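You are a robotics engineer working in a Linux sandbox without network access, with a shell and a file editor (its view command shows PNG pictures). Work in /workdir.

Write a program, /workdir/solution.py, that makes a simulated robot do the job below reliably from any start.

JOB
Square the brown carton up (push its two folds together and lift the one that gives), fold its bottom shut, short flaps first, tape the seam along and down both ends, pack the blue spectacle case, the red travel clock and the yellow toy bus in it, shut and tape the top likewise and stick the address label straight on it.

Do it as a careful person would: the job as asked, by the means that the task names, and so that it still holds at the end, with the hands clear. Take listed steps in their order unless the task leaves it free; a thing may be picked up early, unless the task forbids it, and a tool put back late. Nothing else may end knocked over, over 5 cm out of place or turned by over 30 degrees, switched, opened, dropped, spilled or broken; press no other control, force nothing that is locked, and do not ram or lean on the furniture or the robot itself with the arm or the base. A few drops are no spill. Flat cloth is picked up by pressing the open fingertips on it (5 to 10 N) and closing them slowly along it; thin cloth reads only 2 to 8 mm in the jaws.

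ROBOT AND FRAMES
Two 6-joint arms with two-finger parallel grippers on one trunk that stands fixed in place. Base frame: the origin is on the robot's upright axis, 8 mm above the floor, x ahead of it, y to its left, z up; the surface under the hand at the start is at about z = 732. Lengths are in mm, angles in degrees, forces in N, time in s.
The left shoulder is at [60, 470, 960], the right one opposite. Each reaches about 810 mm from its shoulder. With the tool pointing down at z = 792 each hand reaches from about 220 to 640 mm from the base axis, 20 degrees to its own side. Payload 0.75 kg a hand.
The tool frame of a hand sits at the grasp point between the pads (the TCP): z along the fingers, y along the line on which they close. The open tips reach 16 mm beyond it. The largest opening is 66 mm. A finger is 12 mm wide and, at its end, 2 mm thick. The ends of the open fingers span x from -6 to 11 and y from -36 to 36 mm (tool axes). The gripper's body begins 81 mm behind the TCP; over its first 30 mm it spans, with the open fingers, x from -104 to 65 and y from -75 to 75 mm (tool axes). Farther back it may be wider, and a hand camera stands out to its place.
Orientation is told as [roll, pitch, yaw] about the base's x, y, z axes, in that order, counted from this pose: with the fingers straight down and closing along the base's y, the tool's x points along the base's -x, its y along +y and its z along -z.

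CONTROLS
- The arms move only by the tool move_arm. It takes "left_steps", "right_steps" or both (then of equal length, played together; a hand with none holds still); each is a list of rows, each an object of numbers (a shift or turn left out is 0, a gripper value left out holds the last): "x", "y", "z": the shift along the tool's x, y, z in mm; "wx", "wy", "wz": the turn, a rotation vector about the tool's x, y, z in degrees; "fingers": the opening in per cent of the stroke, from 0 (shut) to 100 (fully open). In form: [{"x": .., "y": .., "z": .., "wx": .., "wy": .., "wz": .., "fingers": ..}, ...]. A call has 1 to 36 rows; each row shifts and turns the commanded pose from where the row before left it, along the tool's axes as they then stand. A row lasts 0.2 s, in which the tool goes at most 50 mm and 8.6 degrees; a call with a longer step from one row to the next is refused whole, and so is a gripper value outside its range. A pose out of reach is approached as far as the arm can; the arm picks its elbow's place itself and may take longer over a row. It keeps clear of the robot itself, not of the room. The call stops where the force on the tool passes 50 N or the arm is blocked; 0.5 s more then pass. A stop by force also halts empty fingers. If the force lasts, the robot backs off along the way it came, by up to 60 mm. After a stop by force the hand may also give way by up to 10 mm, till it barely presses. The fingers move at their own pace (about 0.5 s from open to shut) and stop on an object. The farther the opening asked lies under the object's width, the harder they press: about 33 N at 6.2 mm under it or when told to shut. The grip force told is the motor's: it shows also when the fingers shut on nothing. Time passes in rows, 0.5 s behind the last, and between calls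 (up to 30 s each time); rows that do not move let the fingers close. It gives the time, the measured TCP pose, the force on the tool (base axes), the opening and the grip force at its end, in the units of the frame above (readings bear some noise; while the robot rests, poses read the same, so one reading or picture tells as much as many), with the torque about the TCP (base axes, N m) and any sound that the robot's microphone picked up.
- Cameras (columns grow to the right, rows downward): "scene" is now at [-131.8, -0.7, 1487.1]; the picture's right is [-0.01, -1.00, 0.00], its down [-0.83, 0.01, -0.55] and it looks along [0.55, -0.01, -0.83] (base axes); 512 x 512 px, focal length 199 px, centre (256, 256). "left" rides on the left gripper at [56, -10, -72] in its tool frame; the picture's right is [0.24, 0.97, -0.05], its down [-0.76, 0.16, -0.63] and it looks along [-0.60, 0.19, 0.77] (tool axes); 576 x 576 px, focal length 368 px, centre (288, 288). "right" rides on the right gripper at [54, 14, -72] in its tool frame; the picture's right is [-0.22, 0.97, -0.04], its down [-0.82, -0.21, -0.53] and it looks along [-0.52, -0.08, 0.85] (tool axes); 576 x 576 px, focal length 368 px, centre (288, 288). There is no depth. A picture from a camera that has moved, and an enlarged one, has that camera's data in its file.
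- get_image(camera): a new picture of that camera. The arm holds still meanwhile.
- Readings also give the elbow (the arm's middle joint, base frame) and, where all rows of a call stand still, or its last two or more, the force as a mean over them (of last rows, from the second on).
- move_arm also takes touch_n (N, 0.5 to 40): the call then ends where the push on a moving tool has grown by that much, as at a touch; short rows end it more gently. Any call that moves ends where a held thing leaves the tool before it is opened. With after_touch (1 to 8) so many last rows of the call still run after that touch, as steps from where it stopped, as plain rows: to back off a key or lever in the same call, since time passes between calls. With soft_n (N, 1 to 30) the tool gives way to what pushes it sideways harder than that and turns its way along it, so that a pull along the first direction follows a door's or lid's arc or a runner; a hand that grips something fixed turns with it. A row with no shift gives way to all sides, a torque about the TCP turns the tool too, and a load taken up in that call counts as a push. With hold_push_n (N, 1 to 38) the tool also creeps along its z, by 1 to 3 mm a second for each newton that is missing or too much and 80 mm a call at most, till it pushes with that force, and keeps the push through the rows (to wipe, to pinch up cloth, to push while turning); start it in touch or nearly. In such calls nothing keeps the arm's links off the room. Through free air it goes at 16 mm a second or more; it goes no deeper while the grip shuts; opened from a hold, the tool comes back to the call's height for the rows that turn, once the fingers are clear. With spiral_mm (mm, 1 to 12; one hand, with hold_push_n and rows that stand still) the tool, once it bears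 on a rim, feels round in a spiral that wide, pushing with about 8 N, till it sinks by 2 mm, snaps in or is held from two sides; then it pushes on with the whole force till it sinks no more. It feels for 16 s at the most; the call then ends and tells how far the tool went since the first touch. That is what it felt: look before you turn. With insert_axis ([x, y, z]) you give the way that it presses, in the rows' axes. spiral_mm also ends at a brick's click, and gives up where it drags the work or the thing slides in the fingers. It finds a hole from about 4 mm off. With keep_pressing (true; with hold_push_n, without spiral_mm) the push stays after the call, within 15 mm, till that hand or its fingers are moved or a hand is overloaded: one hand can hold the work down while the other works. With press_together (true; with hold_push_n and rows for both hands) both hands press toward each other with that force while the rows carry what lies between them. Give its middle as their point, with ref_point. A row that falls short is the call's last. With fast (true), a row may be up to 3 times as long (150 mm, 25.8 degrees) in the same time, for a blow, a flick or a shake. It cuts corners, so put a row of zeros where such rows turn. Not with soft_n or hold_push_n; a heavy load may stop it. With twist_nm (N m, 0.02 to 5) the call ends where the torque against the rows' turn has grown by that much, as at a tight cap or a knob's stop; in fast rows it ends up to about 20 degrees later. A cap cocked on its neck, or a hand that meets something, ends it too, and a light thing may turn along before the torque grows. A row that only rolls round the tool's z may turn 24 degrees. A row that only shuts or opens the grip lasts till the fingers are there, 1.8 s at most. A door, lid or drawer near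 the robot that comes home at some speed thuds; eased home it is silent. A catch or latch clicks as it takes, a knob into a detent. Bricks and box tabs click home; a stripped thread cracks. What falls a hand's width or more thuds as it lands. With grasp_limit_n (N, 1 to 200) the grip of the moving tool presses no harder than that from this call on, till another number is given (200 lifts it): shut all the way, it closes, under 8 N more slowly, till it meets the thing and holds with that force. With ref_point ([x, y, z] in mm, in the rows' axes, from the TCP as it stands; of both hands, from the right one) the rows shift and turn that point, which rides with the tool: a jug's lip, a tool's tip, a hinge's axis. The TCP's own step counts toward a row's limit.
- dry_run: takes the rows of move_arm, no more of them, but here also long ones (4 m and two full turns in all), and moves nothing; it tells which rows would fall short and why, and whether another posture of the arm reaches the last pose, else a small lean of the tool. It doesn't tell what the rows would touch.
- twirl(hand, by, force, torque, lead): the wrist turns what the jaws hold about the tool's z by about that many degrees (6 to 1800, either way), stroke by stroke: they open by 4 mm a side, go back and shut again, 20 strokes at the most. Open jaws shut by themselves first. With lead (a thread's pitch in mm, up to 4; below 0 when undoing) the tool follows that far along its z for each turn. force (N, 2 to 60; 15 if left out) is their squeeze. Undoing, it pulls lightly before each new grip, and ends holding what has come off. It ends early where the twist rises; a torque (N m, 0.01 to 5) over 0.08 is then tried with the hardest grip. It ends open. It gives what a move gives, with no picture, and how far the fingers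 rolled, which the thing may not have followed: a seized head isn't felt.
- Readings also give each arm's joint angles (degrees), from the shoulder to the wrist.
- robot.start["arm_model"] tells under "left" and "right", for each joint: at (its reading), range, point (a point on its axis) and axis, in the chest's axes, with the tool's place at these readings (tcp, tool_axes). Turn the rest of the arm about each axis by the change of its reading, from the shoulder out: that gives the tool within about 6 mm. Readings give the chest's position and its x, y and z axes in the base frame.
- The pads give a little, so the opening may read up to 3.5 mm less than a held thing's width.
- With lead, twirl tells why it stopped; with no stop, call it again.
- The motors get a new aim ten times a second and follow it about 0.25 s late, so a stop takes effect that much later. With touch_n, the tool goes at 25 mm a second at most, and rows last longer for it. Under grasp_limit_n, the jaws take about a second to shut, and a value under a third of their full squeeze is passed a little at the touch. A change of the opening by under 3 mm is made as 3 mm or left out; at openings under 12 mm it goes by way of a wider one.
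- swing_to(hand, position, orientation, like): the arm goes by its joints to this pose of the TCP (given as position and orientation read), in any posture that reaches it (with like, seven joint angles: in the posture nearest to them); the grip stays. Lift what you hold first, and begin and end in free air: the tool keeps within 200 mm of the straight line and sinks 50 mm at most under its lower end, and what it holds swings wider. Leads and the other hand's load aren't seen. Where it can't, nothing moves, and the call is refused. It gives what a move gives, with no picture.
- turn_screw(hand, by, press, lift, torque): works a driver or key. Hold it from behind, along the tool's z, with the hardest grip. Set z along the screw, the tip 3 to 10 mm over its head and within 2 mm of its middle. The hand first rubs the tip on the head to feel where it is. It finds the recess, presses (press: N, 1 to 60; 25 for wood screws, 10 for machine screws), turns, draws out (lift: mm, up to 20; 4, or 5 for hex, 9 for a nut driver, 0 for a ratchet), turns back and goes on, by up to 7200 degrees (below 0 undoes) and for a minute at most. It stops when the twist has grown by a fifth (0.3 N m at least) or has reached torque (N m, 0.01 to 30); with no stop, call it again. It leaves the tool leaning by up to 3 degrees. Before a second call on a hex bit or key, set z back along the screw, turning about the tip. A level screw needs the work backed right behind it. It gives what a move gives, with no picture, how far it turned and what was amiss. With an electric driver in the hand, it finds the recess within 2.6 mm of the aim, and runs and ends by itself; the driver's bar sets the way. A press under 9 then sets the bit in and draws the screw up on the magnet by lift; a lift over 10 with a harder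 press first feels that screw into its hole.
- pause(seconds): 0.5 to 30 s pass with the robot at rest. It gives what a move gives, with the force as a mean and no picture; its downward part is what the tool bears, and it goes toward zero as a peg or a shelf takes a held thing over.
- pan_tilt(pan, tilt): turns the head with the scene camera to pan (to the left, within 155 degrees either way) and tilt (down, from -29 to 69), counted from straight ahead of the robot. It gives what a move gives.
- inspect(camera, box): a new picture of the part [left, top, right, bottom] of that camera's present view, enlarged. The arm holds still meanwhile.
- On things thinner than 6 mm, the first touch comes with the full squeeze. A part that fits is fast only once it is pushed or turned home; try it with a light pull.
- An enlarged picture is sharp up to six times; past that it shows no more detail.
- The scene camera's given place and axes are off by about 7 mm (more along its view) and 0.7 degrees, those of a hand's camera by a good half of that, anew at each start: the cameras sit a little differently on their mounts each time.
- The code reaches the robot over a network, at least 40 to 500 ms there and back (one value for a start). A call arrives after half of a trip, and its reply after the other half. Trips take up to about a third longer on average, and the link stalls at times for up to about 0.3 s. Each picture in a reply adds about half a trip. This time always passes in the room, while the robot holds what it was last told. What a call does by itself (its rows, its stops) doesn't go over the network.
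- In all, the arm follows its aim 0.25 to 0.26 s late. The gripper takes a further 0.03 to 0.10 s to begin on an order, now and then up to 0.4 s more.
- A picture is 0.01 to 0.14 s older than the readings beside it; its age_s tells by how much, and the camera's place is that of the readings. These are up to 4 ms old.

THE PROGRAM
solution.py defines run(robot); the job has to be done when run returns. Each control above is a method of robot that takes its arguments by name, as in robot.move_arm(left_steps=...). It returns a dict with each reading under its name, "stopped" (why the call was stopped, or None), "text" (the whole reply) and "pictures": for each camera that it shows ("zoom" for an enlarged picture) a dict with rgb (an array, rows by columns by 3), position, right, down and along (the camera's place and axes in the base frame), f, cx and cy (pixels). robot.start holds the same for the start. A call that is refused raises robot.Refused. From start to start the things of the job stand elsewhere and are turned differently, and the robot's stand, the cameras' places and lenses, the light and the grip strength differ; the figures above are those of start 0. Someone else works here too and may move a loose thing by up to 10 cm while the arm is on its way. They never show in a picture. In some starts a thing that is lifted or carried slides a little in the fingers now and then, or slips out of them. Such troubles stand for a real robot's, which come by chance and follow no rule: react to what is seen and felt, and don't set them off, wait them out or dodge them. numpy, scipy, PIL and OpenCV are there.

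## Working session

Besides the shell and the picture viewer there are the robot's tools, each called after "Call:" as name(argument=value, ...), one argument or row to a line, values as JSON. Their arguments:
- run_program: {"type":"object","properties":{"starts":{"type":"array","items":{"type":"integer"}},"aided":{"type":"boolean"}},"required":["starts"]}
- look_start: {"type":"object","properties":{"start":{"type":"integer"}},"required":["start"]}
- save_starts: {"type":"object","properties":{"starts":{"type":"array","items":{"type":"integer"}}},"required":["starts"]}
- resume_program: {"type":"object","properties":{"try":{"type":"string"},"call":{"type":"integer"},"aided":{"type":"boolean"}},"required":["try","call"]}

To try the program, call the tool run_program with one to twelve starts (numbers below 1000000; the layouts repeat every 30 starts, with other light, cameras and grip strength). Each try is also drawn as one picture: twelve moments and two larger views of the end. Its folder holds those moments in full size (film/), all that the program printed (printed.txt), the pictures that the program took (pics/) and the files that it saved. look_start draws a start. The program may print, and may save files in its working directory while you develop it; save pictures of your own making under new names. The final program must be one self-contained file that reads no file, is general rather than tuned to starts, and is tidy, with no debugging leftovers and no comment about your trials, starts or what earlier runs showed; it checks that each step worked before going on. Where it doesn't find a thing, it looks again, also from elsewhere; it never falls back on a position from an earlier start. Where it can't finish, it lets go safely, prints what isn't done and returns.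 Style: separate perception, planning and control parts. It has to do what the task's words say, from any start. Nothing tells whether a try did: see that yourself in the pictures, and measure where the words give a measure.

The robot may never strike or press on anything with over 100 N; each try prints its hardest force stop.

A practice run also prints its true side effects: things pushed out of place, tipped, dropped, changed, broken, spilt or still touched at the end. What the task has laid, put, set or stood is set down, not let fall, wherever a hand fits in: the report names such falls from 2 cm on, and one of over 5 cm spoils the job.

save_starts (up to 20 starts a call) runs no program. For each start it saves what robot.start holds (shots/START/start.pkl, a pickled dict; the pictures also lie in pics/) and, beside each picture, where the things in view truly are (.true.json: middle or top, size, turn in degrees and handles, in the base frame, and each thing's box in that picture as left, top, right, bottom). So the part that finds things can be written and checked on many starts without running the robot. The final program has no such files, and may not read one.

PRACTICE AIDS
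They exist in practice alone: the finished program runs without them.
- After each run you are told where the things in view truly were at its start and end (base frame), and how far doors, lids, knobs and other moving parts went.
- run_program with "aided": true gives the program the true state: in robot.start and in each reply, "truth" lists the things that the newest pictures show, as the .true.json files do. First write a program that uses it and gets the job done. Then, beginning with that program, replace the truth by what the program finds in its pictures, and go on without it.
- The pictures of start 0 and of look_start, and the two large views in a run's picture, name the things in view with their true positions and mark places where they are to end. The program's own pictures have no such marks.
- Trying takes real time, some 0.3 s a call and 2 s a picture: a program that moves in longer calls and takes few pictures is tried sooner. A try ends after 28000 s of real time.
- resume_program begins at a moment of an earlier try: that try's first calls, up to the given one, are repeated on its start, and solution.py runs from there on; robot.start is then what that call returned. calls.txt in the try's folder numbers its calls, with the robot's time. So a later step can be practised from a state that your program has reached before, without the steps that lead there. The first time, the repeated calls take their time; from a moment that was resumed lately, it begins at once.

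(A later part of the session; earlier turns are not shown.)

```bash
cd /workdir
python3 - <<'EOF'
s=open('/workdir/src/b_robot.py').read()
s=s.replace('''class Kinematics:''','''def hand_solids(tool, width):
    """The convex pieces of a hand, each as its corners."""
    pieces = [finger_hull(width, side, 62) for side in (1, -1)]
    pieces += [box_corners((-26, side * width / 2, -81), (22, side * (width / 2 + 27), -46)) for side in (1, -1)]
    return [tool.at(piece) for piece in pieces + [box_corners(*block) for block in HAND_BLOCKS]]


def edge_points(corners, spacing=22):
    """Points along the twelve edges of a solid whose corners are ordered as a box's."""
    points = [corners]
    for a, b in itertools.combinations(range(8), 2):
        if a ^ b in (1, 2, 4):
            points.append(np.linspace(corners[a], corners[b], int(norm(corners[b] - corners[a]) / spacing) + 2)[1:-1])
    return np.vstack(points)


@functools.lru_cache(maxsize=None)
def hand_points(width):
    """Points all over a hand, in tool axes."""
    return np.vstack([edge_points(piece) for piece in hand_solids(upright(0, 0, 0, 0), width)])


def link_box(start, end, radius):
    along = unit(end - start)
    axes = rot_z(heading(along)) @ rot_y(heading((along[2], norm(along[:2]))))
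    return Box(Pose(start, axes), vec(-radius, -radius, -radius), vec(radius, radius, norm(end - start) + 0.6 * radius))


class Kinematics:''')
s=s.replace('''    def inverse(self, pose, near=None):''','''    def links(self, q):
        """Boxes round the upper arm and the forearm."""
        joints = self.chain(q)[1]
        return [link_box(joints[0], joints[2], 55), link_box(joints[2], joints[3], 36)]

    def inverse(self, pose, near=None):''')
open('/workdir/src/b_robot.py','w').write(s)
s=open('/workdir/src/a_geom.py').read()
s=s.replace("import itertools\n","import functools\nimport itertools\n")
open('/workdir/src/a_geom.py','w').write(s)
EOF
cat > src/m_control.py <<'EOF'
# ======================================================================================
# Control
# ======================================================================================

NO_PUSH = np.zeros(3)
Goal = namedtuple('Goal', 'pose width push', defaults=(None, None, NO_PUSH))


class Arm(Kinematics):
    """What is known of one arm: its readings, where it is meant to be, and the command that holds it there."""

    def __init__(self, side, calibration, reply):
        super().__init__(side)
        self.calibration = calibration
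        self.read(reply)
        self.forget_command()

    def read(self, reply):
        turn = Rotation.from_euler('xyz', reply[self.side + '_orientation'], degrees=True).as_matrix()
        reading = Pose(vec(*reply[self.side + '_position']), turn @ TOOL_DOWN)
        self.q_read = self.inverse(reading, np.delete(reply[self.side + '_joint angles'], 2))
        self.width = reply[self.side + '_gripper_width']
        self.force = vec(*reply[self.side + '_force'])

    def forget_command(self):
        """After a stop the command is only roughly known, till the next swing sets it anew."""
        self.command, self.sure = self.forward(self.q_read), False
        self.q_aim, self.moving, self.push = self.q_read, np.zeros(6), NO_PUSH

    @property
    def zeros(self):
        return self.calibration.joints(self.side)

    @property
    def q(self):
        return self.q_read + self.zeros

    @property
    def pose(self):
        return self.forward(self.q)

    @property
    def tip(self):
        return self.pose.at(TIP)

    @property
    def aim(self):
        return self.forward(self.q_aim + self.zeros)

    @property
    def shortfall(self):
        """The way from the fingertips to where they are meant to be."""
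        return self.aim.at(TIP) - self.tip

    def solids(self):
        return hand_solids(self.pose, self.width) + [link.corners() for link in self.links(self.q)]

    def command_for(self, pose, push, moving):
        q = self.inverse(pose, self.q_aim) - self.zeros
        return self.forward(q + self.lead(q, moving, push))

    def next_row(self, pose, width, push):
        q = self.inverse(pose, self.q_aim) - self.zeros
        self.moving = np.clip(self.moving + (q - self.q_aim) / 0.15, -1, 1)
        command = self.command_for(pose, push, self.moving)
        step = self.command.inverse() @ command
        shift, turn = step.p, to_rotvec(step.R)
        shift, turn = shift / max(1.0, norm(shift) / 49), turn / max(1.0, norm(turn) / 8.4)
        self.command, self.q_aim, self.push = self.command @ Pose(shift, from_rotvec(turn)), q, push
        row = dict(zip(('x', 'y', 'z', 'wx', 'wy', 'wz'), map(float, (*shift, *turn))))
        if width is not None:
            row['fingers'] = float(np.clip(100 * width / WIDEST, 0, 100))
        return row


class Rig:
    """The robot's controls, with the sag and the friction of the soft joints allowed for."""

    def __init__(self, robot):
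        self.robot = robot
        self.calibration = Calibration()
        self.arms = {side: Arm(side, self.calibration, robot.start) for side in SIDES}
        self.wide_view = None
        self.heard = []

    def _take(self, reply):
        for arm in self.arms.values():
            arm.read(reply)
        self.heard += re.findall(r'heard: (.*)', reply['text'])
        return reply

    def _rows(self, goals, step, turn):
        """Rows that take the hands through their goals side by side."""
        rows = {side: [] for side in goals}
        for index in range(max(map(len, goals.values()))):
            legs, count = [], 1
            for side, own in goals.items():
                arm, goal = self.arms[side], own[min(index, len(own) - 1)]
                end = goal.pose or arm.aim
                legs.append((arm, arm.aim, arm.push, end, goal))
                distance, angle = arm.command.gap(arm.command_for(end, goal.push, arm.moving))
                count = max(count, int(np.ceil(max(distance / step, angle / turn))))
            for share in np.arange(1, count + 1) / count:
                for arm, start, push, end, goal in legs:
                    row = arm.next_row(start.toward(end, share), goal.width, push + share * (goal.push - push))
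                    rows[arm.side].append(row)
        return rows

    def move(self, step=36.0, turn=7.0, rest=0, grip_limit=None, **goals):
        """Lead one hand or both (left=..., right=...) through poses or goals; False if that was stopped."""
        goals = {side: [Goal(g) if isinstance(g, Pose) else g for g in (own if isinstance(own, list) else [own])]
                 for side, own in goals.items()}
        rows = {side: own + [{'x': 0.0}] * rest for side, own in self._rows(goals, step, turn).items()}
        options = {} if grip_limit is None else {'grasp_limit_n': grip_limit}
        for first in range(0, len(next(iter(rows.values()))), 36):
            part = {side + '_steps': own[first:first + 36] for side, own in rows.items()}
            reply = self._take(self.robot.move_arm(**part, **options))
            if reply['stopped']:
                for side in SIDES if 'measured one' in reply['stopped'] else goals:
                    self.arms[side].forget_command()
                return False
            for side in goals:
                self.arms[side].sure &= side + ' hand out of reach' not in reply['text']
        return True

    def grip(self, side, width, **options):
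        return self.move(rest=2, **options, **{side: Goal(None, width, self.arms[side].push)})

    def swing(self, side, pose):
        """Go to a pose in free air by the robot's own means, which also sets the command anew."""
        arm = self.arms[side]
        q = arm.inverse(pose) - arm.zeros
        moving = np.clip(q - arm.q_read, -1, 1)
        command = arm.forward(q + arm.lead(q, moving, NO_PUSH))
        orientation = Rotation.from_matrix(command.R @ TOOL_DOWN).as_euler('xyz', degrees=True)
        try:
            reply = self._take(self.robot.swing_to(hand=side, position=command.p.tolist(),
                                                   orientation=orientation.tolist(), like=np.insert(q, 2, 0).tolist()))
        except self.robot.Refused:
            return False
        arm.forget_command()
        if not reply['stopped']:
            arm.command, arm.sure, arm.q_aim, arm.moving = command, True, q, moving
        return arm.sure

    def turn_head(self, pan, tilt):
        self._take(self.robot.pan_tilt(pan=pan, tilt=tilt))
        self._take(self.robot.pause(seconds=0.5))
        self.wide_view = Picture.from_reply(self.robot.get_image(camera='scene')['pictures']['scene'])

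    def raw_view(self, point, reach):
        """An enlarged picture of what lies within some mm of a point, with the camera as it is told."""
        size = self.wide_view.rgb.shape[0]
        half = int(np.clip(reach * self.wide_view.scale(point), 30, size / 2))
        left, top = np.clip(self.wide_view.project(point).astype(int) - half, 0, size - 2 * half).tolist()
        reply = self.robot.inspect(camera='scene', box=[left, top, left + 2 * half, top + 2 * half])
        return Picture.from_reply(reply['pictures']['zoom'])

    def view(self, point, reach):
        """The same with the calibrated camera, and the mask of what the robot itself hides."""
        picture = self.raw_view(point, reach).corrected(self.calibration.camera)
        solids = [solid for arm in self.arms.values() for solid in arm.solids()]
        plate = Box(ROBOT_PLATE.pose, vec(-60, *ROBOT_PLATE.low[1:]), ROBOT_PLATE.high)
        picture.hidden = picture.cover(solids + [plate.corners()], 4 * picture.scale(point))
        return picture


EOF
cat > src/z_dev.py <<'EOF'


# ------------------------------------------------------------------ development harness
import pickle, json, base64, time, sys, zlib
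from PIL import Image
LOG=open('log.txt','w',buffering=1)
def f1(v): return np.round(np.asarray(v, float), 1).tolist()
def f0(v): return np.round(np.asarray(v, float)).astype(int).tolist()
def log(*a): print(*a,file=LOG)
def plain(o):
    return pickle.dumps(o)
class Spy:
    def __init__(s,robot,n=0):
        s.r=robot; s.n=n; s.start=robot.start; s.Refused=robot.Refused; s.T={}; s.t=robot.start.get('clock',0); s.fresh={}
    def __getattr__(s,name):
        def call(**k):
            try: r=getattr(s.r,name)(**k)
            except s.Refused as e:
                s.n+=1; log(f'#{s.n} REFUSED',name,e); raise
            s.n+=1; s.t=r.get('clock',s.t)
            t=r.get('truth') or []
            if r.get('pictures'):
                s.fresh={x['name']:x for x in (t['things'] if isinstance(t,dict) else t)}; s.T.update(s.fresh)
            extra=[l for l in r['text'].split('\n') if 'reach' in l or 'heard' in l]
            if r['stopped'] or extra: log(f'#{s.n} !!',name,(r['stopped'] or '')[:150],[e[:170] for e in extra])
            return r
        return call
def short(n): return ''.join(w[0] for w in n.split()[2:])
def truth_line(T):
    c=T.get('brown carton',{})
    return ' '.join(f"{short(n)}={t['now']:.0f}" for n,t in sorted(T.items()) if 'now' in t and abs(t['now'])>1.5)+f" {c.get('centre','')} {c.get('yaw','')} {c.get('tilt','')}"
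def save_pic(rig,p,tag):
    name=f'p{rig.robot.n:03d}_{tag}'
    Image.fromarray(p.rgb).save(name+'.png')
    pickle.dump(dict(cam=tuple(p.camera),f=p.focal,c=p.centre,hidden=np.packbits(p.hidden) if getattr(p,'hidden',None) is not None else None,truth=rig.robot.fresh,table=rig.calibration.table,errors=rig.calibration.errors,
        arms={h:(a.q_read,a.width) for h,a in rig.arms.items()}),open(name+'.pkl','wb'))
_raw,_view,_move=Rig.raw_view,Rig.view,Rig.move
def _raw2(s,*a):
    p=_raw(s,*a)
    if sys._getframe(1).f_code.co_name!='view': save_pic(s,p,'raw')
    return p
def _view2(s,*a):
    p=_view(s,*a); f=sys._getframe(1); tag=f.f_code.co_name.strip('<>_'); save_pic(s,p,tag); log(f'#{s.robot.n} t={s.robot.t:.0f} view {tag}<{f.f_back.f_code.co_name}',truth_line(s.robot.fresh)); return p
def _move2(s,*a,**k):
    ok=_move(s,*a,**k); f=sys._getframe(1)
    if f.f_code.co_name=='grip': f=f.f_back
    if f.f_code.co_name!='travel' or max(norm(x.shortfall) for h,x in s.arms.items() if h in k)>8:
        log(f'#{s.robot.n} {f.f_code.co_name}',*[f"{h[0].upper()} {f0(x.tip)} sf{f0(x.shortfall)} F{f0(x.force)} w{x.width:.0f}".replace(', ',',') for h,x in s.arms.items() if h in k])
    return ok
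Rig.raw_view,Rig.view,Rig.move=_raw2,_view2,_move2
EOF
cat > dev/e31.py <<'EOF'
def run(robot):
    rig=Rig(Spy(robot))
    rig.swing('left',tip_pose((250,440,1030),tool_axes(0,10))); rig.swing('right',tip_pose((270,-530,1110),tool_axes(-15,30)))
    rig.turn_head(-15,53)
    rig.view(vec(450,-200,740),780); rig.view(vec(450,110,740),340); rig.view(vec(410,-260,740),340); rig.view(vec(440,-600,740),340)
    cam=rig.wide_view.camera.p
    S=[((250,-40,880),(300,-430,885),(-50,45),(30,20)),((260,260,875),(270,-110,880),(0,0),(90,30)),((430,180,875),(420,-140,885),(180,10),(150,15)),((360,-60,980),(380,-330,990),(-90,45),(-90,15)),((300,90,900),(330,-220,1000),(90,25),(90,55)),((330,330,885),(300,-590,880),(-90,30),(0,0))]
    for a,b,oa,ob in S:
        g={}
        for h,p,o in (('left',a,oa),('right',b,ob)):
            v=unit(vec(*p)-cam); R=min((tool_axes(*o,r) for r in range(-180,180,10)),key=lambda R:v@R[:,0]); g[h]=Goal(tip_pose(p,R),66)
            log(h,f0(rig.arms[h].inverse(g[h].pose)),f1(v@R))
        rig.move(rest=1,**g)
        p=rig.raw_view((vec(*a)+b)/2,norm(vec(*a)-b)/2+90)
        print([rig.calibration.see_fingers(p,h,x.q_read,x.width) for h,x in rig.arms.items()],[f0(x.shortfall) for x in rig.arms.values()],end='')
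    rig.calibration.solve(); print(f1(rig.calibration.errors))
    for h in SIDES: rig.swing(h,tip_pose((300,SIDES[h]*470,1400),tool_axes(0,100)))
    robot.pan_tilt(pan=0,tilt=-25)
EOF
cat > dev/fake.py <<'EOF'
"""Offline reach check of solution.py"""
import sys, runpy, os
sys.path.insert(0,'/workdir/dev')
from base import *
class Fake:
    class Refused(Exception): pass
    def __init__(s,st):
        s.start=pickle.load(open(f'/workdir/shots/{st}/start.pkl','rb')); s.n=0
        s.qq={h:six(s.start[h+'_joint angles']) for h in SIDE}; s.p={h:fk(h,s.qq[h]) for h in SIDE}
    def rep(s,cam=None):
        s.n+=1; r=dict(s.start); r['pictures']={cam:s.start['pictures']['scene']} if cam else {}
        for h in SIDE:
            r[h+'_position']=list(s.p[h][0]); r[h+'_orientation']=list(rpy_from_R(s.p[h][1])); r[h+'_joint angles']=seven(s.qq[h])
        return r
    def put(s,h,p,R,near,jump):
        q=ik(h,p,R,near); s.p[h]=(np.array(p),R)
        if q is None: print('!! unreachable',s.n,h,f1(p),[np.round(x).tolist() for x in ik_all(h,p,R)],file=sys.stderr)
        else:
            if jump and np.abs(q-s.qq[h]).max()>35: print('!! jump',s.n,h,np.round(s.qq[h]),np.round(q),file=sys.stderr)
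            s.qq[h]=q
    def swing_to(s,hand,position,orientation,like=None):
        s.put(hand,position,R_from_rpy(orientation),six(like) if like else s.qq[hand],False); return s.rep()
    def move_arm(s,**k):
        for h in SIDE:
            for r in k.get(h+'_steps',[]):
                p,R=s.p[h]; s.put(h,p+R@[r.get(a,0) for a in 'xyz'],R@from_rotvec([r.get('w'+a,0) for a in 'xyz']),s.qq[h],True)
        return s.rep()
    def get_image(s,camera): return s.rep(camera)
    def inspect(s,camera,box): return s.rep('zoom')
    def pause(s,seconds): return s.rep()
    def pan_tilt(s,**k): return s.rep()
os.makedirs('/workdir/tmp/fake',exist_ok=True); os.chdir('/workdir/tmp/fake')
runpy.run_path('/workdir/solution.py')['run'](Fake(int(sys.argv[1])))
EOF
cat src/*.py dev/e31.py > solution.py; python3 dev/fake.py 0; echo; grep -v '^#' tmp/fake/log.txt
```

```text
[False, False] [[1, 7, -10], [-1, -1, -1]][False, False] [[-3, 0, -6], [-2, -6, -8]][False, False] [[-6, 2, -9], [-6, -1, -9]][False, False] [[0, 5, -14], [0, 3, -9]][False, False] [[1, 1, -5], [-2, 1, -7]][False, False] [[-3, 0, -6], [-1, 2, -1]][0.0, 0.0, 0.0, 0.0, 0.0, 0.0, 0.0, 0.0, 0.0, 0.0, 0.0, 0.0, 0.0, 0.0, 0.0, 0.0, 0.0, 0.0]

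left [77, 22, 107, -63, 21, -149] [-0.5, 0.0, 0.9]
right [0, -24, 149, 16, 39, 59] [-0.7, 0.1, 0.7]
left [46, -3, 128, 0, 55, 76] [-0.6, 0.0, 0.8]
right [50, 6, 122, 36, 33, 62] [-0.8, -0.1, 0.6]
left [35, 34, 74, 6, 81, 54] [-0.8, -0.1, 0.6]
right [36, 35, 71, 14, 81, 53] [-0.8, 0.0, 0.5]
left [51, 27, 76, 38, 46, 62] [-0.8, 0.0, 0.6]
right [31, 4, 96, -13, 87, 53] [-0.7, -0.0, 0.7]
left [63, 39, 62, -11, 101, 43] [-0.6, -0.0, 0.8]
right [15, -8, 127, 63, 63, 33] [-1.0, 0.0, 0.1]
left [6, -3, 133, 38, 53, 32] [-0.9, 0.0, 0.4]
right [-27, -7, 131, 0, 56, 23] [-0.8, -0.1, 0.6]!! jump 9 left [ 72.   9. 117. -38.  18. 172.] [  75.   15.  112.  -52.   19. -167.]
!! jump 11 left [  73.   16.  111.  -48.   18. -170.] [ 70.  12. 115. -30.  18. 166.]
```

Call:
save_starts(
  starts=[32,45,1002],
)

```text
shots/32: start.pkl, pics/000_scene.true.json, pics/000_right.true.json, pics/000_left.true.json
shots/45: start.pkl, pics/000_scene.true.json, pics/000_right.true.json, pics/000_left.true.json
shots/1002: start.pkl, pics/000_scene.true.json, pics/000_right.true.json, pics/000_left.true.json
```

```bash
cd /workdir; cat > dev/design.py <<'EOF'
import sys; sys.path.insert(0,'/workdir/dev')
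from lib import *
from maps import tr
for a,b in((2,32),(15,45),(12,1002)):
    A,B=tr(a),tr(b); print(a,b,[(n[:8],f1(np.array(A[n]['centre'])-B[n]['centre']),A[n]['yaw']-B[n]['yaw'],f1(np.array(A[n]['size'])-B[n]['size'])) for n in A if n in B and 'size' in A[n] and 'centre' in A[n]][:4])
rng=np.random.default_rng(1); cam=vec(-133,-20,1492); K={h:Kinematics(h) for h in SIDES}; C=Calibration(); z0=740
def seen(P,e):  # apparent direction
    return unit((P-cam-e[:3])@from_rotvec(e[3:6]))
def J(f): 
    f0=f(np.zeros(19)); return np.array([(f(1e-3*d)-f0)/1e-3 for d in np.eye(19)]).T
def sight(h,q): return J(lambda e:np.concatenate([seen(K[h].forward(q+C.joints(h,e)).at((3,s*33,16)),e)*750/0.7 for s in(1,-1)]))
def touch(h,p): q=K[h].inverse(tip_pose(p,tool_axes(heading(vec(*p)-K[h].shoulder),15))); return J(lambda e:vec(K[h].forward(q+C.joints(h,e)).at(TIP)[2]-e[18])/0.7)
def task(h,p,R):
    q=K[h].inverse(tip_pose(p,R)); d=unit(vec(*p)-cam)
    def f(e):
        r=from_rotvec(e[3:6])@d; c=cam+e[:3]; return K[h].forward(q+C.joints(h,e)).at(TIP)-(c+r*(p[2]+e[18]-c[2])/r[2])
    return J(f)
TK=[task('left',(300,-50,900),tool_axes(-50,30)),task('right',(450,-200,900),tool_axes(45,0)),task('left',(380,-130,850),tool_axes(-55,40)),task('left',(500,280,750),tool_axes(0,0)),task('left',(300,200,750),tool_axes(0,0)),task('right',(450,-600,750),tool_axes(0,0)),task('left',(520,50,815),tool_axes(0,65)),task('right',(400,-400,745),tool_axes(100,45))]
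def cand(h):
    while True:
        p=np.round([rng.uniform(230,430),rng.uniform(-90,300) if h=='left' else rng.uniform(-520,-70),rng.choice([880,880,1000])],-1)
        o=(rng.choice(np.arange(-180,180,30)),rng.choice([0,20,40,60])); v=unit(p-cam)
        r=min(range(-180,180,10),key=lambda r:v@tool_axes(*o,r)[:,0]); R=tool_axes(*o,r); q=K[h].inverse(tip_pose(p,R)); P=tip_pose(p,R).at(hand_points(66))
        g=cam+v*(z0-cam[2])/v[2]
        if K[h].margin(q)>10 and v@R[:,2]<0.68 and abs(q[5])<120 and abs(q[3])<100 and q[4]>28 and P[:,0].max()<(560 if p[1]>0 else 500 if p[1]>-250 else 430) and ROBOT_PLATE.distance(P).min()>25 and P[:,2].min()>860 and 340<g[0]<600 and -650<g[1]<330: return (p,o,r,P,sight(h,q))
L=[cand('left') for _ in range(200)]; R=[cand('right') for _ in range(200)]
H0=np.diag(1/np.r_[C.SPREAD,10]**2)
for h,p in (('left',(330,-20,z0)),('left',(420,300,z0)),('right',(420,-200,z0)),('right',(380,-480,z0))): j=touch(h,p); H0+=j.T@j
TT=sum(t.T@t for t in TK)
pairs=[(a,b) for a in L for b in R if 200<a[0][1]-b[0][1]<470 and a[3][:,1].min()-b[3][:,1].max()>50]; pairs=[pairs[i] for i in rng.permutation(len(pairs))[:4000]]
HH=np.array([a[4].T@a[4]+b[4].T@b[4] for a,b in pairs]); ch=[]
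for n in range(8):
    H=H0+sum(HH[i] for i in ch); i=np.argmin(np.einsum('kij,ji->k',np.linalg.inv(H+HH),TT)); ch.append(i); S=np.linalg.inv(H+HH[i]); a,b=pairs[i]
    for k,(c,d) in enumerate(pairs):
        if k!=i and k not in ch and (c is a or d is b): HH[k]*=0
    print((*map(int,a[0]),*map(int,a[1]),a[2]),(*map(int,b[0]),*map(int,b[1]),b[2]),f1([np.sqrt(np.trace(t@S@t.T)) for t in TK]))
print(f1(np.sqrt(np.diag(S))))
EOF
timeout 500 python3 dev/design.py
```

```text
2 32 [('brown ca', [0.0, 0.0, 0.0], 0.0, [0.0, 0.0, 0.0]), ('blue spe', [0.0, 0.0, 0.0], 0.0, [0.0, 0.0, 0.0]), ('red trav', [0.0, 0.0, 0.0], 0.0, [0.0, 0.0, 0.0]), ('yellow t', [0.0, 0.0, 0.0], 0.0, [0.0, 0.0, 0.0])]
15 45 [('blue spe', [0.0, 0.0, 0.0], 0.0, [0.0, 0.0, 0.0]), ('red trav', [0.0, 0.0, 0.0], 0.0, [0.0, 0.0, 0.0]), ('yellow t', [0.0, 0.0, 0.0], 0.0, [0.0, 0.0, 0.0]), ('address ', [0.0, 0.0, 0.0], 0.0, [0.0, 0.0, 0.0])]
12 1002 [('brown ca', [0.0, 0.0, 0.0], 0.0, [0.0, 0.0, 0.0]), ('blue spe', [0.0, 0.0, 0.0], 0.0, [0.0, 0.0, 0.0]), ('red trav', [0.0, 0.0, 0.0], 0.0, [0.0, 0.0, 0.0]), ('yellow t', [0.0, 0.0, 0.0], 0.0, [0.0, 0.0, 0.0])]
(330, 90, 880, -180, 20, 170) (320, -370, 880, 90, 20, 140) [4.5, 7.9, 5.3, 6.6, 3.9, 6.1, 9.2, 6.9]
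(250, 50, 1000, -150, 60, -170) (320, -200, 1000, 120, 20, 150) [2.2, 3.5, 2.4, 3.8, 2.3, 4.3, 4.0, 3.6]
(390, 140, 880, -120, 40, -150) (250, -80, 1000, 90, 60, 140) [1.8, 1.9, 2.0, 2.0, 1.9, 2.5, 2.8, 2.6]
(300, -80, 880, -90, 40, -130) (300, -480, 880, 60, 40, 130) [1.2, 1.6, 1.5, 1.9, 1.4, 1.9, 2.3, 1.6]
(240, 190, 1000, -90, 20, -130) (350, -90, 880, 90, 40, 130) [1.0, 1.3, 1.2, 1.7, 1.2, 1.7, 1.9, 1.2]
(400, 120, 880, 120, 20, 120) (360, -180, 880, 90, 20, 130) [0.9, 1.2, 1.1, 1.4, 1.1, 1.5, 1.6, 1.2]
(300, 250, 880, -90, 40, -140) (260, -130, 1000, -120, 20, -120) [0.9, 1.0, 1.1, 1.2, 1.0, 1.5, 1.4, 1.1]
(300, -60, 880, -90, 40, -130) (310, -510, 880, -120, 0, -70) [0.8, 1.0, 1.0, 1.2, 0.9, 1.3, 1.3, 1.0]
[1.3, 1.3, 1.2, 0.1, 0.1, 0.1, 0.1, 0.1, 0.2, 0.1, 0.1, 0.6, 0.1, 0.2, 0.1, 0.1, 0.1, 0.6, 0.9]
```

```bash
cd /workdir
cat > dev/e31.py <<'EOF'
SHOW_POSES = [((330, 90, 880, 180, 20, 170), (320, -370, 880, 90, 20, 140)),
              ((300, -80, 880, -90, 40, -130), (300, -480, 880, 60, 40, 130)),
              ((250, 50, 1000, -150, 60, -170), (320, -200, 1000, 120, 20, 150)),
              ((390, 140, 880, -120, 40, -150), (250, -80, 1000, 90, 60, 140)),
              ((240, 190, 1000, -90, 20, -130), (350, -90, 880, 90, 40, 130)),
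              ((400, 120, 880, 120, 20, 120), (360, -180, 880, 90, 20, 130)),
              ((300, 250, 880, -90, 40, -140), (260, -130, 1000, -120, 20, -120)),
              ((300, -60, 880, -90, 40, -130), (310, -510, 880, -120, 0, -70))]
def run(robot):
    rig=Rig(Spy(robot))
    rig.swing('left',tip_pose((250,440,1030),tool_axes(0,10))); rig.swing('right',tip_pose((270,-530,1110),tool_axes(-15,30)))
    rig.turn_head(-15,53)
    rig.view(vec(450,-200,740),780); rig.view(vec(450,110,740),340); rig.view(vec(410,-260,740),340); rig.view(vec(440,-600,740),340)
    for a,b in SHOW_POSES:
        rig.move(rest=1,**{h:Goal(tip_pose(p[:3],tool_axes(*p[3:])),66) for h,p in zip(SIDES,(a,b))})
        p=rig.raw_view((vec(*a)+b)[:3]/2,norm((vec(*a)-b)[:3])/2+100)
        print(*[int(rig.calibration.see_fingers(p,h,x.q_read,x.width)) for h,x in rig.arms.items()],sep='',end=' ')
    rig.calibration.solve(); log(f1(rig.calibration.errors))
    for h in SIDES: rig.swing(h,tip_pose((250,SIDES[h]*470,1500),tool_axes(0,160)))
    robot.pan_tilt(pan=0,tilt=-25)
EOF
cat src/*.py dev/e31.py > solution.py; python3 dev/fake.py 0
```

```text
00 00 00 00 00 00 00 00 
```

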